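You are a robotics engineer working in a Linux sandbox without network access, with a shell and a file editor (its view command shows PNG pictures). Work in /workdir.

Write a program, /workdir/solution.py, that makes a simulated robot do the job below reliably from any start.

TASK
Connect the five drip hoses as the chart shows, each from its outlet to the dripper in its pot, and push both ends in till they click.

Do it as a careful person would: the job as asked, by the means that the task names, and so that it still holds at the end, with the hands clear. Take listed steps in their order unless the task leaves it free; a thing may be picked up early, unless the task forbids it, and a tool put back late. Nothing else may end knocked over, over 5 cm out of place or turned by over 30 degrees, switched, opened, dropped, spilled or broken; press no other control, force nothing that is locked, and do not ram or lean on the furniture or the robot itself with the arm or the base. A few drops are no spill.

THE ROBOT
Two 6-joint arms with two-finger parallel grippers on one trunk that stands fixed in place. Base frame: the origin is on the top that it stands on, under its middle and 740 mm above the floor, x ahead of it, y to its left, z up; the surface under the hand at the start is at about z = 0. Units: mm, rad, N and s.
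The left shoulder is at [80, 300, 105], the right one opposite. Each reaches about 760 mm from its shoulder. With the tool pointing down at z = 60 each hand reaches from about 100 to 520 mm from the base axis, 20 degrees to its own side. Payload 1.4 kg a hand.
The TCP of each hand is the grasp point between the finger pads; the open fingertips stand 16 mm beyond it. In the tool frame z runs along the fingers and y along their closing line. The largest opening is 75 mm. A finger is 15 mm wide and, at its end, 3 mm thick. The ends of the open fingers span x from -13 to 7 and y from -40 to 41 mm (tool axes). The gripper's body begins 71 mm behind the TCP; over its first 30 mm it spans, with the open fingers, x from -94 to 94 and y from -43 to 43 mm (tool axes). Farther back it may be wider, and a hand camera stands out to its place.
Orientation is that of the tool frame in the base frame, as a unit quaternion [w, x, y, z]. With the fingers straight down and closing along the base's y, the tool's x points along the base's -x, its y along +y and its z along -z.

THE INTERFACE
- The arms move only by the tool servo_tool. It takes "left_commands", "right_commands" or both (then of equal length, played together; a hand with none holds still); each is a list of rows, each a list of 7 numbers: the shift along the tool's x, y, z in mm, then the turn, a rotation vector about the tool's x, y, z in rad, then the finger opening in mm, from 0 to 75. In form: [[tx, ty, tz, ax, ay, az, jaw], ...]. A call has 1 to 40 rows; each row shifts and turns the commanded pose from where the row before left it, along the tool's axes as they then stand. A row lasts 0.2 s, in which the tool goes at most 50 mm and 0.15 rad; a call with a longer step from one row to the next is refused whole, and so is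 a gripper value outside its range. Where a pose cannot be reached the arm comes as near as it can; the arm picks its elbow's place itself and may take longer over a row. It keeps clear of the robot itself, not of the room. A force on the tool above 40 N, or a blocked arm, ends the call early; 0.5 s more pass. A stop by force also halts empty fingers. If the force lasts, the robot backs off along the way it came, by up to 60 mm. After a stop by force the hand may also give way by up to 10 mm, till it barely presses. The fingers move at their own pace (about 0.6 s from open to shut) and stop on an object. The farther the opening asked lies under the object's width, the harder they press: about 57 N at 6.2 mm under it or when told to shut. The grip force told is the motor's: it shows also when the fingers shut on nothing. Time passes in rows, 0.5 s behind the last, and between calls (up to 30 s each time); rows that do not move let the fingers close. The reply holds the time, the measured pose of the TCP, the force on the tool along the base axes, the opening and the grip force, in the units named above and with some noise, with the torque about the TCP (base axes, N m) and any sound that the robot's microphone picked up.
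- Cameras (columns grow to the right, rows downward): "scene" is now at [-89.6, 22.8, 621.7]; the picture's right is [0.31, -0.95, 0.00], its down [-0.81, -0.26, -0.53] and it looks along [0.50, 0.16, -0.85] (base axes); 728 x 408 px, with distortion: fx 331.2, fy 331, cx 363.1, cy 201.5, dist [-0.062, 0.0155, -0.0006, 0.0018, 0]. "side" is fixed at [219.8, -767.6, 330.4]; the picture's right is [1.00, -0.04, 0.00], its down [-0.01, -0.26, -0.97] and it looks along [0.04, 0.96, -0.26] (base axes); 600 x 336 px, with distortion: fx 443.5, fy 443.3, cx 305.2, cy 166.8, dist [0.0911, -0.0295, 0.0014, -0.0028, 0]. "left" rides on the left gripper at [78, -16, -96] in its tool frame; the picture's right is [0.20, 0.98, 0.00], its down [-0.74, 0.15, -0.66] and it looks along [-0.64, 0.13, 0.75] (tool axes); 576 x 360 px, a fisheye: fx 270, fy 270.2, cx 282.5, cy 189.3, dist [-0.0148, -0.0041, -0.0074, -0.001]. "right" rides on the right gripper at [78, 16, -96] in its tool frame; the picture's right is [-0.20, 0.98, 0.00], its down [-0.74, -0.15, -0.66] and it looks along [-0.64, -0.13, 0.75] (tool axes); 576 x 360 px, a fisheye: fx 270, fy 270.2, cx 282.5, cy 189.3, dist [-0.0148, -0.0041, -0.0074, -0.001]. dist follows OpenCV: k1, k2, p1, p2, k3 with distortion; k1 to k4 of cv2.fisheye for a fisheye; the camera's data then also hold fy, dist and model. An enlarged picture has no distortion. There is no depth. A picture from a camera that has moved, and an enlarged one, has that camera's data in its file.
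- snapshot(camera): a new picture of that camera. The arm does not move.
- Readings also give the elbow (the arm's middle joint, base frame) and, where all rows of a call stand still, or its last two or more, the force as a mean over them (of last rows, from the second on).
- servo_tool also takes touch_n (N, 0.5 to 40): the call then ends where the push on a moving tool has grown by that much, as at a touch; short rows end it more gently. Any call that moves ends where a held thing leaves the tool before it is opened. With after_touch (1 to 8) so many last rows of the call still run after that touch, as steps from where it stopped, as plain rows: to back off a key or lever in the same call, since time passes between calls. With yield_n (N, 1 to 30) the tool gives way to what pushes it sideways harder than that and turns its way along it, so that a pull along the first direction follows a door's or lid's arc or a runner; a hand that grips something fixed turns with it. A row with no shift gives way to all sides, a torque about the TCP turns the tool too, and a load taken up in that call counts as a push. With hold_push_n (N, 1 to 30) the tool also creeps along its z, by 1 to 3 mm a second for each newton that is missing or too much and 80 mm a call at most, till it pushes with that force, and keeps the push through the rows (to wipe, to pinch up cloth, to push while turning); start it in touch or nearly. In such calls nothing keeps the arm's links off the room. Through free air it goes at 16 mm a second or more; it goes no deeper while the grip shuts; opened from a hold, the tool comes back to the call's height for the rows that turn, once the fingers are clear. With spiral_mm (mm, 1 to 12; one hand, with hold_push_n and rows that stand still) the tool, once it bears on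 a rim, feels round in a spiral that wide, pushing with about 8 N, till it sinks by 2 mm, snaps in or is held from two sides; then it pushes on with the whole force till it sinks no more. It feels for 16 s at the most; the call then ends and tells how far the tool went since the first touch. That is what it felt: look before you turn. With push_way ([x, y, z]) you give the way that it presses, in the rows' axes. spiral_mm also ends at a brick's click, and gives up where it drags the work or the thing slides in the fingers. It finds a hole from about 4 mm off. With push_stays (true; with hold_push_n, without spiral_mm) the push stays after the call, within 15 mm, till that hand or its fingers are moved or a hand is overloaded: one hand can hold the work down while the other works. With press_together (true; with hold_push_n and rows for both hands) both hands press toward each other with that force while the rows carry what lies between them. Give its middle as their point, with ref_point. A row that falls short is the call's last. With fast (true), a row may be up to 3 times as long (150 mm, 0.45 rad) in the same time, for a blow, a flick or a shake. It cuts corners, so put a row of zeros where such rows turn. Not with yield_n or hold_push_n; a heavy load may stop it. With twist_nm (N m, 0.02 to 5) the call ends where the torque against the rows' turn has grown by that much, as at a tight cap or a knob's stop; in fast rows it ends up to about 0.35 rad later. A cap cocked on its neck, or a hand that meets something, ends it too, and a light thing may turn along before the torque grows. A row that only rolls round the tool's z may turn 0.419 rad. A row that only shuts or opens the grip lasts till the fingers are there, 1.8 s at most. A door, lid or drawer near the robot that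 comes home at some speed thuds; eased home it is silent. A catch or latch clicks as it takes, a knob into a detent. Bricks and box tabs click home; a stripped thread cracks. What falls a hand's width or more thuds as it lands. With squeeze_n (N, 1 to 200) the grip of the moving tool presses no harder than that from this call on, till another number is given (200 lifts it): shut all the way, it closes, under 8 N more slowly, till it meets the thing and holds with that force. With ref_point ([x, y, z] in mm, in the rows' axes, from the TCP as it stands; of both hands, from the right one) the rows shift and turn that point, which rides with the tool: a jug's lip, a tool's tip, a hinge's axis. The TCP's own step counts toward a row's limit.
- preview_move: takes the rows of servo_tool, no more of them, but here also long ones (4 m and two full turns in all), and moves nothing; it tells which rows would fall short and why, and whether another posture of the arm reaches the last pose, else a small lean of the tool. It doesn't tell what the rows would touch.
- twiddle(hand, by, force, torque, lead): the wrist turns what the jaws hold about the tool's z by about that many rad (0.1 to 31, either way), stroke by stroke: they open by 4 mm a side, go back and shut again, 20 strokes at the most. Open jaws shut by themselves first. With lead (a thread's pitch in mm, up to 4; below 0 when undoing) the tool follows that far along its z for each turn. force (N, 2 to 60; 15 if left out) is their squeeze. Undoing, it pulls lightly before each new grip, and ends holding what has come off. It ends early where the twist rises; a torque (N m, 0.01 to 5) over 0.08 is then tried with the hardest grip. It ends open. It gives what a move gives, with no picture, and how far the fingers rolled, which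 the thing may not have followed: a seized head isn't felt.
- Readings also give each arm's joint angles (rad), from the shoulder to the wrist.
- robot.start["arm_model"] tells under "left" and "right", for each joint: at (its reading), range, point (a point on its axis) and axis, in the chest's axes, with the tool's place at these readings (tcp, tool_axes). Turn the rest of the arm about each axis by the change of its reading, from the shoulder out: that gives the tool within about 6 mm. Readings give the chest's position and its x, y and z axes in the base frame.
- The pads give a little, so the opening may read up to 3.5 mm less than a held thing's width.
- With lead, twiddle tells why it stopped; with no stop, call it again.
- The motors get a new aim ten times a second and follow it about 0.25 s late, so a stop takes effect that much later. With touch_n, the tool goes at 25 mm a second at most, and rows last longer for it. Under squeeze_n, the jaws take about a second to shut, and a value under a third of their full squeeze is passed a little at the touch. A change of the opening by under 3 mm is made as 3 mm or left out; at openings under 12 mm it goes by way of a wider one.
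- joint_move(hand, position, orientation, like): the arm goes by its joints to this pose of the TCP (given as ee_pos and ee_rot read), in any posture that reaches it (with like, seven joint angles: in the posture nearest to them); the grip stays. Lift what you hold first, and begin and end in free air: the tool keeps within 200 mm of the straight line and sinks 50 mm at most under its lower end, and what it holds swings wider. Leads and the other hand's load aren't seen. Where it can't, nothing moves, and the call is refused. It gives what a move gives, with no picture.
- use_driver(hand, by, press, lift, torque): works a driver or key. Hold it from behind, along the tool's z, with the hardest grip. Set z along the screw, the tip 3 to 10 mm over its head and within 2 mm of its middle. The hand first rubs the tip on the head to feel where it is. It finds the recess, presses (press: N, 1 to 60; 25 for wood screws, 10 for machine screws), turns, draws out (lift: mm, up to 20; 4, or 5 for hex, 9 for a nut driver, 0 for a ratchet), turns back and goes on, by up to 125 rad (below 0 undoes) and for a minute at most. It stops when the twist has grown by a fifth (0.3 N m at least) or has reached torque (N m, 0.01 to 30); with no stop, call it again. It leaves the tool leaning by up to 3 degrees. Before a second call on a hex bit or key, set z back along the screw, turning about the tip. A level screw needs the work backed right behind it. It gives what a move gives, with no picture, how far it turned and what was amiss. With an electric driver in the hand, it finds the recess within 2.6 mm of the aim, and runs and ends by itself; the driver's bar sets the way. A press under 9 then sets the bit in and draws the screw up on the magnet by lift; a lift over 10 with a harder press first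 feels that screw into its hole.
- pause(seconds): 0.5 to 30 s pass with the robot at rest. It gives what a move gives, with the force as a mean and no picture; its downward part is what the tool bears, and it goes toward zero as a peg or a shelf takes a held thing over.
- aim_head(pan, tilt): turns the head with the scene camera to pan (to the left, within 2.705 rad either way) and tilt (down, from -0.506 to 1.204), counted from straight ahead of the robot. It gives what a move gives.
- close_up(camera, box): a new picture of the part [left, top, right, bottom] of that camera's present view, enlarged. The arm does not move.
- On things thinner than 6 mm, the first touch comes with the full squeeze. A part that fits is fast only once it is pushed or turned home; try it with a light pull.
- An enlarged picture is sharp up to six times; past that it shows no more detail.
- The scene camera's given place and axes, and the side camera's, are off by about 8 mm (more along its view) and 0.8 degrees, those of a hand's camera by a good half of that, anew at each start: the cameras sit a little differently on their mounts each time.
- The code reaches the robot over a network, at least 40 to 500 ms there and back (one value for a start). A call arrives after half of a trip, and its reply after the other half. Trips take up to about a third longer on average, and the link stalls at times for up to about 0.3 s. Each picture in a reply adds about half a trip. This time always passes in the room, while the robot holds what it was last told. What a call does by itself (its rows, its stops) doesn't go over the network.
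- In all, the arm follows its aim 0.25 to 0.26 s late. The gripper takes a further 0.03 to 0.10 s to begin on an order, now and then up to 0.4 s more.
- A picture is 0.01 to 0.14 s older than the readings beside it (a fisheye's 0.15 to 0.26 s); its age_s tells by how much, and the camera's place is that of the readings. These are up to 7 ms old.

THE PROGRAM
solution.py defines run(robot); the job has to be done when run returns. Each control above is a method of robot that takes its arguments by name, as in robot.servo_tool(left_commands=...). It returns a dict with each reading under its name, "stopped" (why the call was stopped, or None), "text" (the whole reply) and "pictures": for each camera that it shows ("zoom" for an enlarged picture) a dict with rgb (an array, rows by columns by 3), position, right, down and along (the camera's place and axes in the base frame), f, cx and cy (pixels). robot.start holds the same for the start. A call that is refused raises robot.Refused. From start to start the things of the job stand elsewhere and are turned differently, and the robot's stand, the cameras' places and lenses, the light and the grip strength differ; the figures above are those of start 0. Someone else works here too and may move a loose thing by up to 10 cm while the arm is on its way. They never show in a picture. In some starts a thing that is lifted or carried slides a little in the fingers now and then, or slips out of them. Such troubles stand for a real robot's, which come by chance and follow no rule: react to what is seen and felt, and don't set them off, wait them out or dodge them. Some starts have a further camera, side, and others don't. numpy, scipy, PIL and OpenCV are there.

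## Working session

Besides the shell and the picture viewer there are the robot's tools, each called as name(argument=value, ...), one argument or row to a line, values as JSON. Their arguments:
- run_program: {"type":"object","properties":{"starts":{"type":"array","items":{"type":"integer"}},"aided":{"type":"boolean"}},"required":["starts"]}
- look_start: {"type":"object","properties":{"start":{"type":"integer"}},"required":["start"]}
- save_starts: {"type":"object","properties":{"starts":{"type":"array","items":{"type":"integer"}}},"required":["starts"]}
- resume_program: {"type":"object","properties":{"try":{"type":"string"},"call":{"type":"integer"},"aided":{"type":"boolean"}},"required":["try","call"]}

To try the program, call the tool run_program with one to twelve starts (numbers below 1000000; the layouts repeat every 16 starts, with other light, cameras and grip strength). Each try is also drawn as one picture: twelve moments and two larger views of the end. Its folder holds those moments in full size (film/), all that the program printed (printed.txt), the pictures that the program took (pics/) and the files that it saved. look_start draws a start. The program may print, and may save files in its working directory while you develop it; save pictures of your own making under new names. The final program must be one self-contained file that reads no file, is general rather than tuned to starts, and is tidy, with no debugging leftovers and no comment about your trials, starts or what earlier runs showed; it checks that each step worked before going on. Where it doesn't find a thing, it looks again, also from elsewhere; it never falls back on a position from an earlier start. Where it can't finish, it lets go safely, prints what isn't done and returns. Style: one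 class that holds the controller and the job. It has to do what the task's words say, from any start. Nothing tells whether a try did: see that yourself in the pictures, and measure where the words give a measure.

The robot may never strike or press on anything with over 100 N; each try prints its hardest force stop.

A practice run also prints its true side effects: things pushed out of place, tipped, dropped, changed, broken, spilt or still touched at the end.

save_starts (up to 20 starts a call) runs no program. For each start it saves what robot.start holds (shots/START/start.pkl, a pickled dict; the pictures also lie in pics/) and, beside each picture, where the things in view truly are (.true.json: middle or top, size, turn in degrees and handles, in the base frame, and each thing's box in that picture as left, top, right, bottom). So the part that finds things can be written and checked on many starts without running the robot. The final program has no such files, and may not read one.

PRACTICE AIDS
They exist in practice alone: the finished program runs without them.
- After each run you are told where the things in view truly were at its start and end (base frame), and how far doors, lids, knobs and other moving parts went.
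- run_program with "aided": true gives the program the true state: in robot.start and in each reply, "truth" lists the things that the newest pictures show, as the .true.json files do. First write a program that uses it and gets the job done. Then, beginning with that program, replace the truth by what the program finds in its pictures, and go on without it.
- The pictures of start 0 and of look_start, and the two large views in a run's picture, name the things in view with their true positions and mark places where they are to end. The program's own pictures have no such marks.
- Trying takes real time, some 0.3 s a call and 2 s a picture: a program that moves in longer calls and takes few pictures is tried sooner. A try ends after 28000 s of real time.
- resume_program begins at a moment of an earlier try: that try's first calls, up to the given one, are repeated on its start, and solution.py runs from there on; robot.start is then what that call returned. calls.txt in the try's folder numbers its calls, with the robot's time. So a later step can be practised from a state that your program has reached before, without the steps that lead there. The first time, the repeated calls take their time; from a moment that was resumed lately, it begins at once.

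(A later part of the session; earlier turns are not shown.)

```bash
cd /workdir && cat src/6_job.py
```

```text
    def scan(self, closely=False):
        """Maps the table with the head, or also with the hands, and finds the connectors on it."""
        for arm in self.arms:
            self.park(arm)
        self.find_manifold()
        grids = [grid_round(np.array([270, 245.5 * side, BODY_RADIUS]), (230, 245), 1.0)
                 for side in (-1, 1)]
        views = [self.look(self.head, [(x, side * y, 0) for x in (40, 480) for y in (-20, 470)])
                 for side in (-1, 1)]
        halves = [tint_maps(view, grid, self.bodies()) for view, grid in zip(views, grids)]
        self.grid = np.hstack(grids)
        self.maps = {name: np.hstack([half[name] for half in halves]) for name in TINTS}
        layers = [self.maps, *(self.overfly() if closely else ())]
        for hose in self.hoses:
            found = []
            for maps in layers:
                for end in find_ends(maps, self.grid, hose.colour):
                    end.hemmed = clutter(maps, self.grid, end, 22) > 30
                    found.append(end)
            found = distinct(found)
            if sum(end.score > SURE for end in found) > len(unplugged(hose)):
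                self.check_sockets(hose.sockets)
            hose.ends = found[:len(unplugged(hose))]
            if hose.snag is not None:
                hose.snag = self.find_snag(hose)
                self.say('NOTE snag', hose.colour, hose.snag) if hose.snag is not None else 0  #D
            self.say(hose.colour, [(*np.int32(e.middle[:2]).tolist(), round(e.azimuth / DEG), round(float(e.score), 2), int(clutter(self.maps, self.grid, e, 22))) for e in found])  #D

    def find_snag(self, hose):
        """The deepest place where this hose runs in under the manifold, or None."""
        snags = {}
        for piece in find_pieces(self.maps, self.grid, hose.colour) if len(unplugged(hose)) == 2 else ():
            for point in piece.middle + np.outer((-45, 45), level(piece.azimuth)):
                along, back, _ = (point - self.manifold.place) @ self.manifold.axes
                if abs(along) < 137 and -30 < back < 15:
                    snags[back] = point
        return snags[max(snags)] if snags else None

    def overfly(self):
        """Maps of the table as the hand cameras see it from above."""
        for arm in self.arms:
            for x, y, heading in SEARCH_POSES:
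                q = inverse(arm, np.array([x, arm.side * y, 120.0]), plugging(arm.side * heading * DEG, 0.1))
                if self.room(arm, q, 75, wide=True) > 10:
                    self.travel(arm, q, jaw=75, rest=1)
                    yield tint_maps(self.look(arm), self.grid, self.bodies())
            self.park(arm)

    def check_sockets(self, sockets):
        """Takes a socket for empty again if the head sees the ring round its hole."""
        for socket in sockets:
            if socket.plugged:
                view = self.look(self.head, socket.place + 50 * CUBE)
                self.say('ring', socket.name, '%.2f' % find_ring(view, socket.place, 8)[1])  #D
                if find_ring(view, socket.place, 8)[1] > 0.7:
                    print(f"The hose has come out of {socket.name}.")
                    socket.plugged = socket.taken = False

    # ------------------------------------------------------------------ choosing the next step

    def can_take(self, arm, middle, azimuth, angle, margin=2.0):
        """Whether the hand has room to take, at this angle to it, what lies there."""
        return all(self.room(arm, self.solve(arm, middle + rise * UP, picking(azimuth, angle), GRASP),
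                             jaw, tips=False) > margin for rise, jaw in ((0, JAW), (HOVER, WIDE_JAW)))

    def best_heading(self, arm, socket):
        """The heading along which this arm best plugs into the socket, or None."""
        others = [other.place for other in self.sockets() if other.taken and other is not socket]
        costs, outward = {}, unit((socket.place - arm.base) * FLAT)
        for heading in np.arange(-70, 71, 10) * DEG:
            poses, spare = ([self.solve(arm, place + (PIN_TIP + gap) * UP, plugging(heading, angle), GRASP)
                             for gap, angle in ((45, LEAN), (-7, LEAN), (-7, STEEP))]
                            for place in (socket.place, socket.place + 12 * outward))
            if min(joint_room(arm, q) for q in poses + spare) < 0.08:
                continue
            room = min(self.room(arm, q, 12, tips=False, without=socket) for q in poses)
            sight = socket.place - np.outer(np.arange(20, 160, 5), level(heading))
            beside = min((length((sight - place) * FLAT).min() for place in others), default=30)
            failures = sum(name == arm.name and abs(heading - tried) < 0.3 for name, tried in socket.failed)
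            if room > 2:
                costs[heading] = (abs(heading + arm.side * 0.2) + 0.08 * max(10 - room, 0)
                                  + 0.04 * max(22 - beside, 0) + 0.5 * failures)
        return min(costs, key=costs.get, default=None)

    def pluggers(self, hose):
        """Each arm that can plug into an open socket of this hose, with the socket and a heading."""
        ways = [(arm, socket, self.best_heading(arm, socket))
                for arm in self.arms for socket in unplugged(hose)]
        return [way for way in ways if way[2] is not None]

    @staticmethod
    def is_awkward(hose, end, angle):
        """Whether to leave a connector be for now: it was missed there, or it isn't free."""
        return missed(hose, end, angle) or ((end.hemmed or hose.snag is not None) and hose.draws < 3)

    def next_plug(self, picky=True):
        """The best step that plugs an end in as things lie, or None."""
        options = []
        for hose in self.hoses:
            ways = self.pluggers(hose)
            takes = [(None, *way) for way in ways if way[1].taken]
            takes = takes or [(end, *way) for end in hose.ends for way in ways
                              if self.can_take(way[0], end.middle, end.azimuth, LEAN)]
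            for end, arm, socket, heading in takes:
                if end and picky and self.is_awkward(hose, end, LEAN):
                    continue
                cost = (2 * hose.setbacks + sum(name == arm.name for name, _ in socket.failed)
                        + max(length((socket.place - arm.base) * FLAT) - 420, 0) / 100)
                if end and len(unplugged(hose)) == 2:
                    drag = max((length(other.middle - socket.place) - 340
                                for other in hose.ends if other is not end), default=100)
                    follows = [other for other, _, second, _ in takes
                               if other is not end and second is not socket]
                    cost += (1.5 + 1.5 * bool(socket.pot) + 2 * (not follows) + max(drag, 0) / 200
                             + any(other.hemmed for other in follows) - end.middle[0] / 1000)
                options.append(Bag(cost=cost, hose=hose, arm=arm, act=self.plug, picky=picky,
                                   thing=end, socket=socket, heading=heading))
        return min(options, key=lambda option: option.cost, default=None)

    def loose_hoses(self):
        """The hoses with an end that is in no socket, those with the fewest setbacks first."""
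        hoses = [hose for hose in self.hoses if unplugged(hose)
                 and not any(socket.taken for socket in unplugged(hose))]
        return sorted(hoses, key=lambda hose: hose.setbacks + len(unplugged(hose)) / 3)

    def grips(self, thing):
        """Each arm that can take this from straight above, with how its hand is turned to it."""
        return [(arm, flip) for arm in self.arms for flip in (0, np.pi)
                if self.can_take(arm, thing.middle, thing.azimuth + flip, SQUARE)]

    def free_space(self, hose, places, azimuths):
        """How far from other hoses the ends of this one would lie in these poses."""
        litter = np.max([self.maps[name] for name in CHART_BARS if name != hose.colour], 0)
        free = cv2.distanceTransform(np.uint8(blur(litter, 1.5) < 0.5), cv2.DIST_L2, 5)
        return laid_on(free, *(places - self.grid[0, 0]).T[:2], azimuths, [10, -10, -30], [0] * 3).min(1)

    def spots(self, hose, end):
        """Places and azimuths to lay this connector at, the best first."""
        fixed = [socket.place for socket in hose.sockets if socket.plugged]
        others = [other.middle for other in hose.ends if other is not end]
        root = (fixed + others + [end.middle - HOSE_LENGTH * level(end.azimuth)])[0] * FLAT
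        places = np.repeat(self.grid[70:340:15, 110:-110:15].reshape(-1, 3), 5, 0)
        bends = np.resize([0, -0.4, 0.4, -0.8, 0.8], len(places))
        azimuths, span = azimuth_of((places - root).T) + bends, length(places - root)
        costs = (length(places - end.middle) / 150 + 2 * abs(bends)
                 + 0.2 * np.maximum(32 - self.free_space(hose, places, azimuths), 0)
                 + abs(span - (TETHER - 25 if fixed else HOSE_LENGTH)) / 60)
        usable = [i for i in np.argsort(costs) if span[i] < TETHER or not fixed]
        return [(places[i], azimuths[i]) for i in usable[:500]]

    def next_move(self, picky=True):
        """A step that lays a connector where it can be taken for plugging, or None."""
        for hose in self.loose_hoses():
            arms = [arm for arm in self.arms if any(way[0] is arm for way in self.pluggers(hose))]
            for end in hose.ends:
                grips = [] if picky and self.is_awkward(hose, end, SQUARE) else self.grips(end)
                for place, azimuth in self.spots(hose, end) if grips else ():
                    if not any(all(self.can_take(arm, place, azimuth + off, LEAN, 7)
                                   for off in (0, -0.3, 0.3)) for arm in arms):
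                        continue
                    for arm, flip in grips:
                        if self.can_take(arm, place, azimuth + flip, SQUARE, 10):
                            return Bag(hose=hose, arm=arm, act=self.move, picky=picky, thing=end,
                                       flip=flip, place=place, azimuth=azimuth)
        return None

    def handles(self, hose):
        """Pieces to draw this hose by, each turned to the place of what is to come free."""
        pieces = find_pieces(self.maps, self.grid, hose.colour)
        if hose.snag is not None:
            for piece in sorted(pieces, key=lambda piece: abs(length(piece.middle - hose.snag) - 85)):
                piece.azimuth += np.pi * (level(piece.azimuth) @ (hose.snag - piece.middle) < 0)
                yield piece, hose.snag
        elif pieces:
            roots = ([socket.place for socket in hose.sockets if socket.plugged]
                     or [thing.middle for thing in hose.ends or pieces])
            for piece in traced(pieces, roots[hose.draws % len(roots)])[::-1]:
                yield piece, piece.middle + np.clip(HOSE_LENGTH - piece.run, 50, 150) * level(piece.azimuth)

    def next_draw(self):
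        """A step that draws a hose into the open where it is snagged, hemmed in or hidden, or None."""
        for hose in self.loose_hoses():
            fixed = [socket.place for socket in hose.sockets if socket.plugged]
            for piece, stuck in self.handles(hose):
                if (clutter(self.maps, self.grid, piece, 9) > 8 or missed(hose, piece, SQUARE)
                        or any(length(piece.middle - end.middle) < 35 for end in hose.ends)):
                    continue
                beyond = length(stuck - piece.middle)
                places = self.grid[90:250:15, 290:-290:15].reshape(-1, 3)
                trailing, drawn = azimuth_of((stuck - places).T), length(places - stuck) - beyond
                free = self.free_space(hose, places + beyond * level(trailing), trailing)
                costs = abs(drawn - 120) / 30 + (0.15 * np.maximum(30 - free, 0) if hose.snag is None
                                                 else 3 * abs(trailing))
                usable = [i for i in np.argsort(costs) if drawn[i] > 40
                          and all(length(places[i] - place) < piece.run for place in fixed)]
                grips = self.grips(piece)
                for i, (arm, flip) in itertools.product(usable[:60], grips):
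                    if self.can_take(arm, places[i], trailing[i] + flip, SQUARE, 10):
                        return Bag(hose=hose, arm=arm, act=self.move, picky=False, thing=piece,
                                   flip=flip, place=places[i], azimuth=trailing[i])
        return None

    # ------------------------------------------------------------------ picking up and laying down

    def take_up(self, step, angle, flip=0.0):
        """Takes the step's lying connector or piece of hose, with the fingers at this angle to it."""
        arm, hose, thing = step.arm, step.hose, step.thing
        finder = find_pieces if thing.width == HOSE_WIDTH else find_ends
        hose.misses.append((thing.middle, angle))
        for _ in range(3):
            axes = picking(thing.azimuth + flip, angle)
            self.travel(arm, self.solve(arm, thing.middle + HOVER * UP, axes, GRASP), jaw=WIDE_JAW, rest=1)
            grid = grid_round(thing.middle, 60, 1.0)
            self.tag = 'pick'  #D
            maps = tint_maps(self.look(arm), grid, self.bodies())
            found = [other for other in finder(maps, grid, hose.colour) if other.score > SURE
                     or (thing.score > SURE and length(other.middle - thing.middle) < 10)]
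            if not found:
                raise RuntimeError("it is not where it was seen")
            last, thing = thing, min(found, key=lambda other: length(other.middle - thing.middle))
            if finder is find_pieces:
                thing.azimuth += np.pi * (np.cos(thing.azimuth - last.azimuth) < 0)
            self.say('seen', thing.middle - last.middle, '%.1f %.2f' % ((thing.azimuth - last.azimuth) / DEG, thing.score), 'clutter', clutter(maps, grid, thing, 22, ()))  #D
            if not self.can_take(arm, thing.middle, thing.azimuth + flip, angle, 0):
                raise RuntimeError("there is no room to take it")
            if length(thing.middle - last.middle) < 10 and np.cos(thing.azimuth - last.azimuth) > 0.98:
                break
        if step.picky and clutter(maps, grid, thing, 22, halo=()) > 30:
            raise RuntimeError("something lies against it")
        axes = picking(thing.azimuth + flip, angle)
        arm.way_out = [50 * UP]
        self.glide(arm, thing.middle + 14 * UP, axes, GRASP, jaw=JAW, pace=0.5, rest=1)
        self.trim(arm, GRASP, thing.middle, 1.2)
        self.lower(arm, GRASP, 1.0 if angle == LEAN else -2.5)
        self.note(arm, 'down', thing.middle)  #D
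        width = self.grip(arm, 0)
        self.note(arm, 'shut', thing.middle)  #D
        least = 0.8 if finder is find_pieces else thing.width - 2.5                 # a hose squashes
        if not least < width < thing.width + (0.6 if angle == LEAN else 2.5):
            raise RuntimeError("it was not taken cleanly")
        arm.held = Bag(place=thing.middle, axes=axes, width=width)
        self.back_off(arm)
        self.check_grip(arm)
        hose.misses.pop()

    def check_grip(self, arm):
        if self.opening(arm) < arm.held.width / 2:
            arm.held = None
            raise RuntimeError(f"it slipped out of the {arm.name} hand")

    def lay_down(self, arm, place, axes, approach=np.zeros(3)):
        """Lays what the hand holds on the table, coming from `approach` off the place."""
        self.travel(arm, self.solve(arm, place + approach + 35 * UP, axes, GRASP), pace=0.7)
        arm.way_out = [60 * UP]
        self.glide(arm, place + 12 * UP, axes, GRASP, pace=0.6)
        self.lower(arm, GRASP, BODY_RADIUS - 1)
        arm.held = None
        self.grip(arm, JAW)

    def move(self, step):
        """Lays a connector or piece elsewhere, the last stretch so that what trails lies straight."""
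        arm, azimuth, is_piece = step.arm, step.azimuth + step.flip, step.thing.width == HOSE_WIDTH
        step.hose.setbacks += 0.3
        step.hose.draws += is_piece
        self.take_up(step, SQUARE, step.flip)
        approach = level(step.azimuth) * (40 if is_piece else -50)
        if not self.can_take(arm, step.place + approach, azimuth, SQUARE):
            approach = np.zeros(3)
        self.lay_down(arm, step.place, picking(azimuth, SQUARE), approach)

    # ------------------------------------------------------------------ plugging in

    def sight_pin(self, arm, view):
        """Finds the held pin anew in a close-up, and tells whether it showed.

        Distances along the view come from sizes and are less sure, so they are averaged.
        """
        self.check_grip(arm)
        held, (place, axes) = arm.held, self.pose(arm)
        tip, pin = place + axes @ held.tip, axes @ held.pin
        for slid in (0, 7, -6):
            across, along, way, score = fit_pin(view, tip + slid * pin, pin)
            self.say('pin', slid, across @ axes, along @ axes, '%.2f' % score)  #D
            if score > (0.42 if slid else 0.33):
                anew = slid or not held.seen or length(across) > 0.8
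                held.tip = held.tip + (slid * pin + across + along * (1 if anew else 0.3)) @ axes
                held.pin, held.seen = way @ axes, True
                return True
        return False

    def sight_socket(self, view, socket, first):
        """Corrects the socket's place by this close-up, and tells whether it showed."""
        if first:
            place, score = find_socket(view, socket.place, socket.height)
        else:
            across, along, score = fit_socket(view, socket.place, socket.height)
            place = socket.place + across + 0.6 * along
        self.say('socket', place - socket.place, '%.2f' % score)  #D
        if score > 0.3:
            socket.place = place
        return score > 0.3

    def sight(self, arm, socket, first=False):
        """Finds the held pin and the socket under it anew, and tells whether the socket showed."""
        place, axes = self.pose(arm)
        view = self.look(arm, np.vstack([place + axes @ (arm.held.tip - 4 * arm.held.pin) + 14 * CUBE,
                                         socket.place - 7 * UP + (20 if first else 14) * CUBE]))
        self.sight_pin(arm, view)
        return self.sight_socket(view, socket, first)

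    def bring(self, arm, socket, heading):
        """Brings the held pin upright over the socket, and finds them both there."""
        held, axes, ahead = arm.held, plugging(heading, LEAN), level(heading)
        held.pin, held.seen = np.array([np.sin(LEAN), 0, np.cos(LEAN)]), False
        held.tip = GRASP + PIN_TIP * held.pin
        place, now = self.pose(arm)
        self.tag = 'hand'  #D
        if not self.sight_pin(arm, self.look(arm, place + now @ held.tip + 17 * CUBE)):
            raise RuntimeError("its pin is not to be seen in the fingers")
        self.tag = 'set'  #D
        self.travel(arm, self.solve(arm, socket.place + 70 * UP - 60 * ahead, axes, held.tip))
        self.check_grip(arm)
        arm.way_out = [25 * UP, 140 * UP - 30 * ahead, 140 * UP - 110 * ahead]     # clear of the plants
        for height, aside in ((40, 0), (28, 14), (28, -14)):
            place = socket.place + height * UP + aside * np.cross(UP, ahead)
            self.glide(arm, place, axes, held.tip, pace=0.6, rest=1)
            if self.sight(arm, socket, first=True):
                return
        raise RuntimeError(f"{socket.name} is not to be seen")

    def set_in(self, arm, socket, heading):
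        """Sets the held pin into the mouth of the socket, where it stands by itself."""
        held = arm.held
        for beyond in (-0.5, -0.5, -2.0, 1.0, -0.5, -3.5, 2.5, -0.5):
            self.glide(arm, socket.place + 10 * UP, plugging(heading, LEAN), held.tip, pace=0.4, rest=1)
            for _ in range(3):
                self.sight(arm, socket)
                aim = socket.place + beyond * level(heading)
                miss = length(self.landing(arm, self.joints(arm), held.tip, aim[2])[0] - aim)
                self.trim(arm, held.tip, aim)
                if miss < 2.0:
                    break
            self.lower(arm, held.tip, socket.place[2] - 3)
            self.note(arm, 'lowered', socket.place, held.tip)  #D
            depth = self.work_in(arm, socket)
            if 1.2 < depth < 2.5:
                depth = self.work_in(arm, socket)
            if depth > 1.9:
                socket.taken = True
                return
        raise RuntimeError(f"its pin did not go into {socket.name}")

    def work_in(self, arm, socket):
        """Circles on the socket, first lightly and then pressing; gives how deep the pin has sunk."""
        light = [size * level(i * np.pi / 4) - 3 * UP for i, size in enumerate(np.linspace(0.8, 1.8, 14))]
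        firm = [1.5 * level(i * np.pi / 3) - 9 * UP for i in range(6)]
        self.press(arm, self.joints(arm), arm.held.tip, [*light, -6 * UP, *firm, -10 * UP, -10 * UP])
        self.relax(arm)
        place, axes = self.pose(arm)
        self.note(arm, 'worked', socket.place, arm.held.tip)  #D
        return (socket.place - place - axes @ arm.held.tip)[2]

    def come_to(self, arm, socket, heading):
        """Brings the open hand before a connector that stands in its socket."""
        place = socket.place + (PIN_TIP + 28) * UP - 45 * level(heading)
        axes = plugging(heading, STEEP)
        self.travel(arm, self.solve(arm, place + 40 * UP - 60 * level(heading), axes, GRASP), jaw=JAW + 6)
        self.glide(arm, place, axes, GRASP, pace=0.6, rest=1)
        self.tag = 'again'  #D
        if not self.sight_socket(self.look(arm, socket.place - 5 * UP + 20 * CUBE), socket, True):
            raise RuntimeError(f"{socket.name} is not to be seen")

    def push_home(self, arm, socket, heading):
        """Grips the standing connector more from above, and pushes till it clicks.

        It leans a little as the hose pulls it and only goes home straight, so each push
        holds it at another lean.
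        """
        ahead, clicks = level(heading), self.clicks
        self.glide(arm, socket.place + PIN_TIP * UP, plugging(heading, STEEP), GRASP, pace=0.6)
        self.note(arm, 'pivoted', socket.place + PIN_TIP * UP); self.tag = 'pivot'; self.look(arm, socket.place + 24 * CUBE); self.say('tilt', self.true(arm, False))  #D
        if self.grip(arm, 0) < 9:
            socket.taken = False
            raise RuntimeError(f"it did not stay in {socket.name}")
        place, axes = self.pose(arm)
        mouth = place + axes @ GRASP - PIN_TIP * UP
        at = (mouth - place) @ axes
        for force, back, aside in PUSHES:
            leaning = turn((aside * ahead - back * np.cross(UP, ahead)) * DEG) @ axes
            q = self.solve(arm, mouth, leaning, at)
            if joint_room(arm, q) > 0.03:
                self.press(arm, q, at, [-push * UP for push in (force, force, force, min(force, 18))])
            self.note(arm, 'push %d %g %g %s' % (force, back, aside, self.true(arm, force > 30)), mouth, at)  #D
            if self.clicks > clicks:
                return
            if self.opening(arm) < 9:
                socket.taken = False
                break
        raise RuntimeError(f"it did not click into {socket.name}")

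    def plug(self, step):
        """Takes an end and sets it into its socket, unless it stands there, and clicks it in."""
        arm, socket, heading, clicks = step.arm, step.socket, step.heading, self.clicks
        if step.thing:
            self.take_up(step, LEAN)
        socket.failed.append((arm.name, heading))
        if step.thing:
            self.bring(arm, socket, heading)
            self.set_in(arm, socket, heading)
            arm.held = None
            self.grip(arm, JAW + 2)
        else:
            self.come_to(arm, socket, heading)
        arm.way_out = [28 * UP - 45 * level(heading), 70 * UP - 110 * level(heading)]
        if self.clicks == clicks:
            self.push_home(arm, socket, heading)
        socket.plugged = True
        for hose in self.hoses:
            hose.misses = hose.misses if hose is step.hose else []

    def withdraw(self, arm):
        """Leaves the work: lays back what the hand holds, opens, and backs away."""
        self.relax(arm)
        if arm.held and self.opening(arm) > arm.held.width / 2:
            self.back_off(arm)
            self.lay_down(arm, arm.held.place, arm.held.axes)
        arm.held = None
        self.grip(arm, JAW + 2)
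        self.back_off(arm)

    # ------------------------------------------------------------------ the job

    def next_step(self):
        """Looks at the table and chooses what to do; None if nothing more can be done."""
        self.tag = 'table'  #D
        self.scan()
        step = self.next_plug()
        if step and step.socket.pot:
            self.find_pots([step.socket.pot])
            step = self.next_plug()
        step = step or self.next_move()
        if not step and any(len(hose.ends) < len(unplugged(hose)) for hose in self.hoses):
            self.tag = 'fly'  #D
            self.scan(closely=True)
            step = self.next_plug() or self.next_move()
        return step or self.next_draw() or self.next_plug(picky=False) or self.next_move(picky=False)

    def attempt(self, what, act, *arguments):
        """Does something that may fail, and tells whether it worked."""
        try:
            act(*arguments)
            return True
        except (RuntimeError, self.robot.Refused) as trouble:
            print(f"{what}: {trouble}.")
            self.say('FAIL', what, trouble)  #D
            return False

    def connect_all(self):
        for _ in range(40):
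            self.dump()  #D
            if all(socket.plugged for socket in self.sockets()):
                for arm in self.arms:
                    self.park(arm)
                self.tag = 'check'  #D
                self.check_sockets(self.sockets())
                if all(socket.plugged for socket in self.sockets()):
                    return
            step = self.next_step()
            if not step:
                return
            self.say('==', step.hose.colour, step.arm.name, *(('PLUG', step.socket.name, step.thing and step.thing.middle, round(step.heading / DEG)) if hasattr(step, 'socket') else ('MOVE', step.thing.middle, step.thing.width, step.place, round(step.azimuth / DEG))))  #D
            if not self.attempt(f"The {step.hose.colour} hose", step.act, step):
                step.hose.setbacks += 1
            if not any(self.attempt("Backing away", self.withdraw, step.arm) for _ in range(3)):
                return

    def run(self):
        if self.attempt("Looking round", self.survey):
            self.attempt("Connecting", self.connect_all)
        for arm in self.arms:
            if not arm.parked:
                self.attempt("Letting go", self.withdraw, arm)
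                self.attempt("Parking", self.park, arm)
        self.tag = 'end'; self.look(self.head, self.manifold.place + (60, 0, 70) + (130, 300, 70) * CUBE)  #D
        if not self.hoses:
            print("Not done: no hose is connected.")
        for hose in self.hoses:
            for socket in unplugged(hose):
                print(f"Not done: the {hose.colour} hose is not clicked into {socket.name}.")


def run(robot):
    DripHoseJob(robot).run()
```

```bash
cd /workdir && cat src/3_hoses.py src/4_outlines.py; cat dev/dbg.py dev/x7.py dev/x10.py tmp/sub.py tmp/sum.sh tmp/t8.py
```

```text
# Bounds on how a colour differs from the table's: in log red over blue, log green, log brightness.
TINTS = {"green": ((-0.3, 0.55), (0.2, 9), (-9, 0.2)),
         "black": ((0.02, 0.45), (-0.2, 0.16), (-9, -0.38)),
         "white": ((0.1, 0.5), (-0.15, 0.15), (0.15, 9)),
         "brown": ((0.45, 9), (-0.3, 0.09), (-9, 0.1)),
         "grey": ((0.09, 0.42), (-0.15, 0.15), (-0.36, 0.17)),
         "brass": ((0.55, 9), (0.1, 9), (-9, 9))}
# A connector along its pin, from its middle: the hose's start, the body's two ends, the pin's tip.
TAIL, BODY_BACK, BODY_FRONT, PIN_TIP = -19.5, -13.5, 8.5, 19.5
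BODY_RADIUS, PIN_RADIUS, HOSE_WIDTH, HOSE_LENGTH = 6.0, 3.0, 5.0, 416.0
SURE = 0.74                               # the score from which a connector or piece is beyond doubt


def tint_maps(view, grid, bodies=()):
    """For each hose colour and for brass, how surely each point of a 1 mm grid has it.

    What lies behind the convex `bodies`, each given by its corners, is left out.
    """
    rgb = view.rgb.copy()
    for corners in bodies:
        if ((corners - view.place) @ view.axes[:, 2]).min() > 20:
            cv2.fillConvexPoly(rgb, cv2.convexHull(np.int32(project(view, corners))), (0, 0, 0))
    rgb = sample(rgb, project(view, grid))
    tints = np.log(rgb + 6) @ np.float32([[1, -0.5, 1 / 3], [0, 1, 1 / 3], [-1, -0.5, 1 / 3]])
    seen = cv2.erode((rgb.min(-1) > 0).astype(np.uint8), disc(3)) > 0
    if seen.sum() < 100:
        return {name: np.zeros(seen.shape, np.float32) for name in TINTS}
    table = np.median(tints[seen & (tints[..., 0] <= np.percentile(tints[seen, 0], 40))], 0)
    for _ in range(3):
        bare = np.float32(seen & (abs(tints - table) < (0.07, 0.06, 0.35)).all(-1))
        table = (blur(tints * bare[..., None], 14) + 0.01 * table) / (blur(bare, 14) + 0.01)[..., None]
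    tints = blur(tints - table, 0.6)
    maps = {}
    for name, bounds in TINTS.items():
        low, high = np.transpose(bounds)
        inside = (np.minimum(tints - low, high - tints) / (0.08, 0.08, 0.14)).min(-1)
        maps[name] = np.float32(seen * np.clip(inside + 0.5, 0, 1))
    return maps


def laid_on(image, x, y, azimuth, along, across):
    """An image of a 1 mm grid at points along and across each of several poses, a row for each."""
    x, y, azimuth = (np.reshape(value, (-1, 1)) for value in (x, y, azimuth))
    along, across = np.ravel(along), np.ravel(across)
    rows = x + along * np.cos(azimuth) - across * np.sin(azimuth)
    columns = y + along * np.sin(azimuth) + across * np.cos(azimuth)
    return sample(image, np.dstack([columns, rows]))


def end_stencil():
    """Points along and across a lying connector, and weights for its colour and for brass there."""
    along, across = np.meshgrid(np.arange(-30, 24, 1.5), np.arange(-11, 11.1, 1.375))
    off = abs(across)

    def share(first, last, inner, outer):
        mask = (along > first) & (along < last) & (off >= inner) & (off < outer)
        return mask / mask.sum()

    own = (0.35 * share(BODY_BACK, BODY_FRONT, 0, 3.5) + 0.35 * share(BODY_BACK, BODY_FRONT, 3.5, 6)
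           + 0.1 * share(-30, BODY_BACK, 0, 2.5) - 0.5 * share(-22, BODY_FRONT, 7.5, 12)
           - 0.3 * share(BODY_FRONT + 1, 24, 0, 8) - 0.1 * share(-30, TAIL, 4, 8))
    brass = 0.4 * share(BODY_FRONT, PIN_TIP - 2, 0, 3) - 0.4 * share(BODY_FRONT, 24, 5, 9)
    used = (own != 0) | (brass != 0)
    return along[used], across[used], own[used], brass[used]


def find_ends(maps, grid, colour):
    """The lying connectors of that colour, the surest first: middle, the pin's azimuth, score."""
    along, across, *weights = end_stencil()

    def best(poses):
        poses = np.array(list(itertools.product(*poses)))
        body, pin = (laid_on(maps[name], *poses.T, along, across) @ weight
                     for name, weight in zip((colour, "brass"), weights))
        scores = body + pin - 2 * np.maximum(0.12 - pin, 0)
        return (*poses[scores.argmax()], scores.max())

    thick = blur(maps[colour], 3.5) - 0.7 * blur(maps[colour], 9)
    near_brass = cv2.dilate(blur(maps["brass"], 2.5), disc(49)) > 0.1
    spots = np.argwhere((thick >= cv2.dilate(thick, disc(9))) & (thick > 0.22) & near_brass)
    ends = []
    for x, y in sorted(spots, key=lambda spot: -thick[tuple(spot)])[:40]:
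        azimuth, span = 0.0, np.pi
        for reach, count in ((7.5, 7), (2.0, 5), (0.6, 5)):
            steps = np.linspace(-reach, reach, count)
            x, y, azimuth, score = best((x + steps, y + steps, azimuth + np.linspace(-span, span, 25)))
            span = max(span / 12, 0.08)
        ends.append(Bag(middle=grid[0, 0] + (x, y, 0), azimuth=azimuth, score=score, colour=colour,
                        width=2 * BODY_RADIUS))
    return distinct([end for end in ends if end.score > 0.6])


def distinct(ends):
    """The surest first, without those that are the same connector again."""
    kept = []
    for end in sorted(ends, key=lambda end: -end.score):
        if all(length(end.middle - other.middle) > 14 for other in kept):
            kept.append(end)
    return kept


def find_pieces(maps, grid, colour):
    """Straight pieces of that hose, about a centimetre apart: middle and azimuth."""
    alone = maps[colour] - 0.5 * np.max([maps[name] for name in maps if name != colour], 0)
    spots = np.argwhere(blur(maps[colour], 1.2) > 0.5)
    spots = spots[np.unique(spots // 10, axis=0, return_index=True)[1]][:400]
    core = np.meshgrid(np.arange(-14, 15, 2), (-0.6, 0.6))
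    flanks = np.meshgrid(np.arange(-14, 15, 2), (-6, -4, 4, 6))
    asides, azimuths = np.meshgrid(np.arange(-4, 4.1, 0.67), np.arange(36) * np.pi / 36)
    pieces = []
    for spot in spots:
        x, y = spot[0] - asides * np.sin(azimuths), spot[1] + asides * np.cos(azimuths)
        scores = (laid_on(alone, x, y, azimuths, *core).mean(1)
                  - laid_on(maps[colour], x, y, azimuths, *flanks).mean(1))
        i = scores.argmax()
        if scores[i] > 0.5:
            pieces.append(Bag(middle=grid[0, 0] + (x.flat[i], y.flat[i], 0), azimuth=azimuths.flat[i],
                              score=scores[i], colour=colour, width=HOSE_WIDTH))
    return pieces


def traced(pieces, start):
    """The pieces in their order along the hose from `start`, turned that way, each with its `run`."""
    chain, place, run = [], start, 0.0
    while pieces:
        piece = min(pieces, key=lambda piece: length(piece.middle - place))
        way = piece.middle - place
        if chain and length(way) > 80:
            break
        place, run = piece.middle, run + length(way)
        piece.azimuth, piece.run = piece.azimuth + np.pi * (level(piece.azimuth) @ way < 0), run
        pieces = [other for other in pieces if length(other.middle - place) > 12]
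        chain.append(piece)
    return chain


def clutter(maps, grid, thing, behind, halo=("black", "grey")):
    """How many mm² of other things lie where the fingers come down beside a connector or piece.

    Its own colour, and the tints of a `halo` of blur and shadow, count only farther out.
    """
    edge = thing.width / 2
    along, across = np.meshgrid(np.arange(-behind, 9), np.r_[-8:0, 1:9])
    pose = (*(thing.middle - grid[0, 0])[:2], thing.azimuth, along, across + np.sign(across) * (edge + 1.5))
    found = [laid_on(image, *pose) * (abs(across.ravel()) > 3 * (name in (thing.colour, *halo)))
             for name, image in maps.items()]
    return float((np.max(found, 0) > 0.6).sum())
def strokes(first, last, count):
    """A line as short strokes, each a pair of points."""
    points = np.linspace(first, last, count + 1)
    return np.stack([points[:-1], points[1:]], 1)


def socket_outline(eye, top, radius, height):
    """The strokes of an upright cylinder's edges as they show from `eye`."""
    toward = azimuth_of(eye - top)
    grazing = np.arccos(radius / length((eye - top) * FLAT))
    near = radius * level(toward + np.linspace(-grazing, grazing, 25))
    far = radius * level(toward + np.linspace(grazing, 2 * np.pi - grazing, 25))
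    arcs = [np.stack([arc[:-1], arc[1:]], 1) for arc in (near, far, near - height * UP)]
    sides = [strokes(point - 0.5 * UP, point - (height - 0.5) * UP, 24) for point in near[[0, -1]]]
    return top + np.concatenate(arcs + sides)


def pin_outline(eye, tip, pin):
    """The strokes of a connector's pin and of its body's front as they show from `eye`."""
    across = unit(np.cross(pin, eye - tip))
    toward = np.cross(across, pin)
    long, wide = PIN_TIP - BODY_FRONT, PIN_RADIUS
    lines = [((long - 0.5, wide, 0), (2.2, wide, 0), 14), ((1.8, wide - 0.1, 0), (0.2, wide - 0.9, 0), 3),
             ((0, 0, 0), (0, wide - 1.2, 0), 4), ((long, 0, 3), (long, 5.8, 3), 9),
             ((long + 0.3, 6.25, 0), (long + 3, 6.25, 0), 5)]
    half = np.concatenate([strokes(*line) for line in lines])
    return tip + np.concatenate([half, half * (1, -1, 1)]) @ np.array([-pin, across, toward])


def fit_outline(view, outline, spread):
    """The numbers, of about this spread, that lay `outline` on the picture's edges, and a score to 1.

    `outline` turns the numbers into strokes.
    """
    spread = np.array(spread, float)
    x, reach = np.zeros(len(spread)), 2.3 * spread
    for sigma, step in ((5.0, 6.0), (2.5, 2.2), (1.2, 0.8), (1.0, 0.3)):
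        drawn = project(view, outline(x))
        middles, normals = drawn.mean(1), unit(drawn[:, 1] - drawn[:, 0]) @ [[0, 1], [-1, 0]]
        effects = np.array([((project(view, outline(x + nudge)).mean(1) - middles) * normals).sum(1)
                            for nudge in np.diag(spread) / 10]) * 10 / spread[:, None]
        steps = step / np.percentile(abs(effects), 85, axis=1)
        ranges = [np.arange(-n, n + 1) * size for n, size in zip(np.round(reach / steps), steps)]
        changes = np.array(list(itertools.product(*ranges)))
        moves = changes @ effects
        offsets = np.arange(-abs(moves).max() - sigma, abs(moves).max() + sigma + 1, 0.5)
        profiles = sample(blur(view.rgb, sigma), middles[:, None] + offsets[:, None] * normals[:, None])
        rise = length(np.gradient(profiles, axis=1)) * 4 * sigma / (profiles.mean((1, 2))[:, None] + 30)
        edges = np.float32(rise / (rise + 0.2) * (profiles.min(-1) > 0))
        scores = edges[np.arange(len(edges)), np.int32((moves - offsets[0]) * 2 + 0.5)].mean(1)
        best = np.argmax(scores - 0.006 * (((x + changes) / spread) ** 2).sum(1))
        x, reach = x + changes[best], np.minimum(1.6 * steps, 2.3 * spread)
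    return x, scores[best]


def fit_pin(view, tip, pin):
    """The shift of a held pin's tip, as its parts across and along the view, its direction, a score."""
    ways = axes_from(tip - view.place, pin).T
    x, score = fit_outline(view, lambda x: pin_outline(view.place, tip + x[:3] @ ways, unit(pin + x[3] * ways[1])),
                           (2.5, 1.0, 2.0, 0.04))
    return x[:2] @ ways[:2], x[2] * ways[2], unit(pin + x[3] * ways[1]), score


def fit_socket(view, top, height, slack=1.0):
    """The shift of a socket's top, as its parts across and along the view, and a score."""
    ways = axes_from(top - view.place, UP).T
    x, score = fit_outline(view, lambda x: socket_outline(view.place, top + x @ ways, SOCKET_RADIUS, height),
                           np.array([1.2, 1.2, 2.8]) * slack)
    return x[:2] @ ways[:2], x[2] * ways[2], score


def find_socket(view, guess, height):
    """The top of a socket that is within a centimetre of `guess`, seen from above, and a score."""
    rings = sorted((find_ring(view, guess + rise * UP, 13) for rise in (-8, -4, 0, 4, 8)),
                   key=lambda ring: -ring[1])
    starts = [view.place + unit(ring - view.place) * length(guess - view.place) for ring, _ in rings[:2]]
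    fits = [(start, *fit_socket(view, start, height, 1.7)) for start in starts + [guess]]
    start, across, along, score = max(fits, key=lambda fit: fit[3])
    return start + across + along, score


# ---------------- development only ----------------
import pickle,time,traceback
np.set_printoptions(precision=1,suppress=True,linewidth=170)
class Dbg(DripHoseJob):
    def __init__(s,robot):
        s.log=open('log.txt','w'); s.shots=[]; s.strays=[]; s.T={}; s.ncall=0
        class P:
            start=robot.start; Refused=robot.Refused
            def __getattr__(_,n):
                def f(**k):
                    r=getattr(robot,n)(**k); s.ncall+=1
                    if r.get('stopped') or r.get('heard'): s.say('!!',n,r.get('stopped'),r.get('heard'))
                    if 'truth' in r and r.get('pictures'): s.truth=r['truth']
                    return r
                return f
        if 'left' not in robot.start.get('pictures',{}) or 'arm_model' not in robot.start:
            d=pickle.load(open('/workdir/shots/0/start.pkl','rb')); robot.start['arm_model']=d['arm_model']; robot.start['pictures']=d['pictures']
            if 'left_ee_pos' not in robot.start: r=robot.pause(seconds=.5); robot.start.update({k:v for k,v in r.items() if k!='pictures'})
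            robot.start['chest position']=robot.start.get('chest position',d['chest position'])
        super().__init__(P())
    def restore(s,run,plugged=()):
        S=pickle.load(open(f'/workdir/runs/{run}/state.pkl','rb'))
        for a,b in zip(s.arms,S['arms']): vars(a).update({k:b[k] for k in ('shift','bias','sag','mount','eye','gaze')})
        s.head.mount=S['head']; s.manifold=S['manifold']; s.pots=S['pots']; s.hoses=S['hoses']; s.white=S['white']; s.chart_x=S['chart_x']
        for h in s.hoses:
            h.misses=[]; h.snag=s.manifold.place; h.draws=0; h.setbacks=0
            for k in h.sockets: k.plugged=k.taken=k.name in plugged; k.failed=[]
        s.outlets=[h.sockets[0] for h in s.hoses]
        for a in s.arms:
            if abs(s.joints(a)-PARKED).max()<.05: a.command=PARKED; a.parked=True
        s.aim_head()
        for a in s.arms: s.take(a)
    def note(s,arm,tag,goal,at=None):
        p,R=s.pose(arm); at=GRASP if at is None else at
        s.say(tag,'off',p+R@at-goal,'w',s.reply[arm.name+'_grip_width'],'F',s.reply[arm.name+'_wrist_force'])
    def say(s,*a):
        print('[%d %.0f]'%(s.ncall,s.reply['t']),*a,file=s.log,flush=True)
        s.nfail=getattr(s,'nfail',0)+(a[0]=='FAIL'); s.nstep=getattr(s,'nstep',0)+(a[0]=='==')
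        if a[0]=='==' and (s.nfail>=getattr(s,'maxfail',5) or s.nstep>20): raise KeyError('dev abort')
    def take(s,camera,box=None):
        v,q=super().take(camera,box); c=s.corrected(camera,v,q)
        s.shots.append(dict(n=s.ncall,cam=camera.name,zoom=box is not None,raw={k:x for k,x in vars(v).items() if k!='rgb'},q=q,place=c.place,axes=c.axes,tool=None if q is None else s.pose(camera,q),truth=getattr(s,'truth',None),tag=getattr(s,'tag','')))
        return v,q
    def adjust(s,*a):
        pickle.dump((a[0],[(c.name,vars(v),q) for c,v,q in a[1]],[(f[0].name,vars(f[1]),*f[2:]) for f in a[2]]),open('adjust.pkl','wb')) if getattr(s,'keep',0) else 0
        t=time.process_time(); super().adjust(*a); s.say('adjust %.1fs'%(time.process_time()-t),'head',s.head.mount[:3],s.head.mount[3:]/DEG,'manifold',s.manifold.place)
        for m in s.arms: s.say(m.name,m.shift,m.bias/DEG,m.sag*1000,m.mount[:3],m.mount[3:]/DEG)
    def dump(s):
        pickle.dump(dict(strays=s.strays,shots=s.shots,arms=[{k:v for k,v in vars(a).items() if k!='view'} for a in s.arms],head=s.head.mount,manifold=s.manifold,pots=s.pots,hoses=s.hoses,white=s.white,chart_x=s.chart_x),open('state.pkl','wb'))
    def conns(s,colour=None): return [t for t in s.truth if t['name'].endswith('connector') and (colour is None or t['name'].startswith(colour))]
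    def true(s,arm,go=True):
        if not go or not hasattr(s,'truth'): return ''
        s.take(arm); p,R=s.pose(arm); g=p+R@GRASP
        return [(t['tilt'],t['centre']) for t in s.conns() if length(np.array(t['centre'])-g)<30]
def run(robot):
    g=Dbg(robot)
    try: g.run()
    except Exception: g.say(traceback.format_exc()); print(traceback.format_exc()[-300:])
    g.dump()
def run(robot):
    g=Dbg(robot); g.restore('042_start178'); g.manifold=None
    g.place_manifold(digit_row(g.look(g.head,np.array([318,71,0])+(110,220,0)*CUBE)))
    for k in g.outlets: k.place=k.place+0
    g.hoses=[h for h in g.hoses if h.colour=='black']; g.maxfail=3
    try: g.connect_all()
    except Exception: g.say(traceback.format_exc()); print(traceback.format_exc()[-300:])
    g.dump()
def sub(f,a,b,n=1):
    s=open(f).read(); assert s.count(a)>=1,(f,a); assert n==0 or s.count(a)==n,(s.count(a),a); open(f,'w').write(s.replace(a,b))
C='/workdir/src/1_core.py'; V='/workdir/src/2_vision.py'; M='/workdir/src/5_motion.py'; J='/workdir/src/6_job.py'; H='/workdir/src/3_hoses.py'; O='/workdir/src/4_outlines.py'
#!/bin/bash
# short summary of runs matching $1
for r in /workdir/runs/$1*; do echo "## $(basename $r)"; python3 - $r/log.txt <<'P'
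import sys,re
out='';n=t0='';ring=''
for l in open(sys.argv[1]):
    m=re.match(r'\[(\d+) (\d+)\] (.*)',l)
    if not m:
        if re.match(r'\s+File|\w+Error',l): out+='\n'+l.rstrip()[:150]
        continue
    n,t0=m[1],m[2]; t=re.sub(r' +',' ',m[3])
    if t.startswith('=='): out+='\n[%s] %s |'%(m[1],re.sub(r'\.\d* ?',' ',t[3:]).replace(' 6 ]',']').replace('PLUG ','').replace('the ','').replace(' pot','').replace('outlet ','o').replace('left','L').replace('right','R'))
    elif t.startswith('worked'): out+=' w'+re.findall(r'-?[\d.]+',t)[2]
    elif t.startswith('tilt'): out+=' T'+''.join(re.findall(r'\((\d+),',t))
    elif t.startswith('push'): out+=' %s:%s'%(t.split()[1],''.join(re.findall(r'\((\d+),',t)))
    elif t.startswith('!!') and 'None snap' in t: out+=' SNAP'
    elif t.startswith('ring'): ring+=' '+t.split()[-1]
    elif t.startswith(('FAIL','!!','Trace','NOTE')): out+=' [%s] '%m[1]+t.replace('servo_tool stopped in row','row').replace('; the commanded pose is now the measured one','')[:110]
print(out[1:], '\nend',n,t0,'ring',max(ring.split() or ['']))
P
done
exec(open('/workdir/tmp/lib.py').read())
from scipy.optimize import minimize
class R_: pass
r=R_(); r.start=pickle.load(open('/workdir/shots/2/start.pkl','rb')); g=DripHoseJob(r); a=g.arms[0]
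Q,Y=pickle.load(open('/workdir/tmp/prev.pkl','rb'))
B=np.array([arm_shape(a,q,24) for q in Q]); JJ=np.array([truly(a,q)[2] for q in Q])
def seg(P,A,Bb):
    d=Bb-A; t=np.clip(((P-A)*d).sum(-1)/(d*d).sum(-1),0,1); return length(P-A-t[...,None]*d)
P=B[...,:3]; Rr=B[...,3]
up=(seg(P[:,:-4],JJ[:,None,1],JJ[:,None,2])-Rr[:,:-4]).min(1)
def gaps(x):
    x0,z0,L,R,Rb,zb,Ru,Rt,sl,tx=x
    return np.array([(seg(P,np.array([x0,300-L,z0]),np.array([x0,300+L,z0]))-Rr).min(1)-R,(seg(P[:,:-4],np.array([80,300,0.]),np.array([80,300,zb]))-Rr[:,:-4]).min(1)-Rb,up-Ru,
       (seg(P,np.array([tx,0,0.]),np.array([tx-sl/100*600,0,600.]))-Rr).min(1)-Rt])
def loss(x):
    m=gaps(x).min(0)/4; return (np.logaddexp(0,m)*Y*2+np.logaddexp(0,-m)*~Y).sum()
best=None
for x in ([60,20,90,80,62,100,42,60,15,0],[40,0,100,100,70,100,50,60,5,0]):
    o=minimize(loss,x,method='Powell',options=dict(maxfev=2500)); print(o.x.round(),o.fun)
    if best is None or o.fun<best.fun: best=o
G=gaps(best.x); m=G.min(0)
for t in (-10,-5,0,5,10,15,20): print(t,'bad above',(m[Y]>t).sum(),'good below',(m[~Y]<=t).sum())
print(np.bincount(G.argmin(0)[Y]))
for q,x in list(zip(Q[Y&(m>8)],G.T[Y&(m>8)]))[:12]:
    p,A,j,d=forward(a,q); print(q,x.round(),p.round(),j[4].round())
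```

```bash
cd /workdir && cat tmp/lib.py && ls runs | tail -20 && tmp/sum.sh 046_start194 && ls runs/046_start194 && ls shots/2 shots/2/pics 2>/dev/null
```

```text
import glob,json,pickle,sys,time
exec(compile(''.join(open(f).read() for f in sorted(glob.glob('/workdir/src/*.py'))),'SRC','exec'))
np.set_printoptions(precision=2,suppress=True,linewidth=170)
def lv(path):
    p=json.load(open(path[:-4]+'.json')); p['rgb']=cv2.imread(path)[...,::-1]; return view_of(p)
def bgr(v): return np.clip(getattr(v,'rgb',v),0,255).astype(np.uint8)[...,::-1].copy()
def mark(im,p,c=(0,0,255),s=9):
    for u in np.reshape(p,(-1,2)): cv2.drawMarker(im,tuple(int(round(x)) for x in u),c,0,s)
def sheet(ims,cols,out='/workdir/tmp/a.png',scale=1):
    h=max(i.shape[0] for i in ims); w=max(i.shape[1] for i in ims); M=np.zeros((-(-len(ims)//cols)*h,cols*w,3),np.uint8)
    for k,i in enumerate(ims): M[k//cols*h:,k%cols*w:][:i.shape[0],:i.shape[1]]=i
    cv2.imwrite(out,cv2.resize(M,None,fx=scale,fy=scale,interpolation=cv2.INTER_AREA if scale<1 else cv2.INTER_LINEAR))
import os
def load_run(d):
    S=pickle.load(open(d+'/state.pkl','rb'))
    fs=sorted([f for f in glob.glob(d+'/pics/*.png') if '/000_' not in f],key=lambda f:int(os.path.basename(f).split('_')[0]))
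    js=[json.load(open(f[:-4]+'.json')) for f in fs]; k=0
    for s in S['shots']:
        while not(np.allclose(js[k]['position'],s['raw']['place'],atol=.11) and abs(js[k]['f']-s['raw']['focal'][0])<.2 and abs(js[k]['cx']-s['raw']['centre'][0])<.2): k+=1
        s['file']=fs[k]; k+=1
    return S
def shot(S,n): return [s for s in S['shots'] if s['n']==n][0]
def sv(s): return Bag(**{**s['raw'],'place':s['place'],'axes':s['axes'],'rgb':cv2.imread(s['file'])[...,::-1].astype(np.float32)})
def job_of(S):
    class R_: pass
    r=R_(); r.start=pickle.load(open('/workdir/shots/0/start.pkl','rb')); g=DripHoseJob(r)
    for a,b in zip(g.arms,S['arms']): vars(a).update(b)
    g.head.mount=S['head']; g.manifold=S['manifold']; g.pots=S['pots']; g.hoses=S['hoses']; g.white=S['white']; g.chart_x=S['chart_x']; return g
def true_ends(T):
    out=[]
    for t in T:
        if t['name'].endswith('connector'):
            col=t['name'].split()[0]; hs=[x for x in T if x['name']==col+' drip hose']; cc=np.array(t['centre'])
            if not hs: continue
            e=min(hs[0]['corners'],key=lambda k:np.linalg.norm(k-cc)); dd=unit((cc-e)*FLAT); a=np.radians(t['yaw'])
            out.append((col,cc,max([level(a+k*np.pi/2) for k in range(4)],key=lambda v:v@dd)))
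    return out
RUNS=['019_start4','020_start17','020_start18','020_start53','020_start90','020_start109','020_start126','022_start35','023_start71','023_start144','023_start156']
038_start109
039_start109
040_start109
040_start126
041_start109
041_start126
042_start177
042_start178
042_start179
042_start181
043_start178
044_start178
045_start178
046_start194
046_start195
046_start198
046_start199
046_start200
046_start201
047_start2
## 046_start194
[62] NOTE snag black [310.7 -35.5 6. ]
[62] grey L o5 [179 301] -10 | [74] FAIL The grey hose it was not taken cleanly [82] NOTE snag black [314.2 -20. 6. ]
[82] brown R o4 [ 197 -127] 10 | w-2.9 T 16: 28: 30: 30: 32:4 SNAP 32:1 [126] NOTE snag black [310.3 -18.5 6. ]
[127] brown L yellow [246 318] -10 | w-4.8 T 16: SNAP 28: [161] NOTE snag black [310.3 -18.5 6. ]
[161] white L o3 [195 164] -10 | w-3.2 T 16: 28: 30: 30: 32:5 32:2 SNAP 32:2 [206] NOTE snag black [312. -53.5 6. ]
[206] grey L o5 [179 301] -10 | [218] FAIL The grey hose it was not taken cleanly [222] NOTE stray [-0.4 0.2 0.1 -0. -0.6 -0.2] 88.8 [227] NOTE snag black [312. -54.5 6. ]
[227] green R o1 [ 285 -286] 30 | w-3.6 T 16: 28: 30: 30: [255] !! row 7 (right hand): the arm was blocked snap 32:2 [264] NOTE snag black [310.7 -20.5 6. ]
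[265] white R purple [ 246 -253] 10 | w-4.5 T 16: SNAP 28: [300] NOTE snag black [310.7 -23.5 6. ]
[300] grey L o5 [179 301] -10 | [313] FAIL The grey hose it was not taken cleanly [317] NOTE stray [-0.6 0.2 0.1 -0. -0.7 -0.2] 85.6 [322] NOTE snag black [310.7 -20.5 6. ]
[322] grey R o5 [ 54 -135] 10 | [330] FAIL The grey hose it was not taken cleanly [338] NOTE snag black [310.7 -24.5 6. ]
[338] green L MOVE [274 149] 12 [140 24] -139 | [340] FAIL The green hose something lies against it [347] NOTE snag black [310.7 -18.5 6. ]
[347] grey R MOVE [ 52 -135] 12 [ 110 -110] -100 | [347] Traceback (most recent call last):
  File "solution.py", line 1632, in run
  File "solution.py", line 1559, in run
  File "solution.py", line 1531, in attempt
  File "solution.py", line 1551, in connect_all
  File "solution.py", line 1614, in say
KeyError: 'dev abort' 
end 347 516 ring 
calls.txt
film
film.png
log.txt
pics
printed.txt
solution.py
state.pkl
shots/2:
pics
start.pkl

shots/2/pics:
000_left.json
000_left.png
000_left.true.json
000_right.json
000_right.png
000_right.true.json
000_scene.json
000_scene.png
000_scene.true.json
000_side.json
000_side.png
000_side.true.json
```

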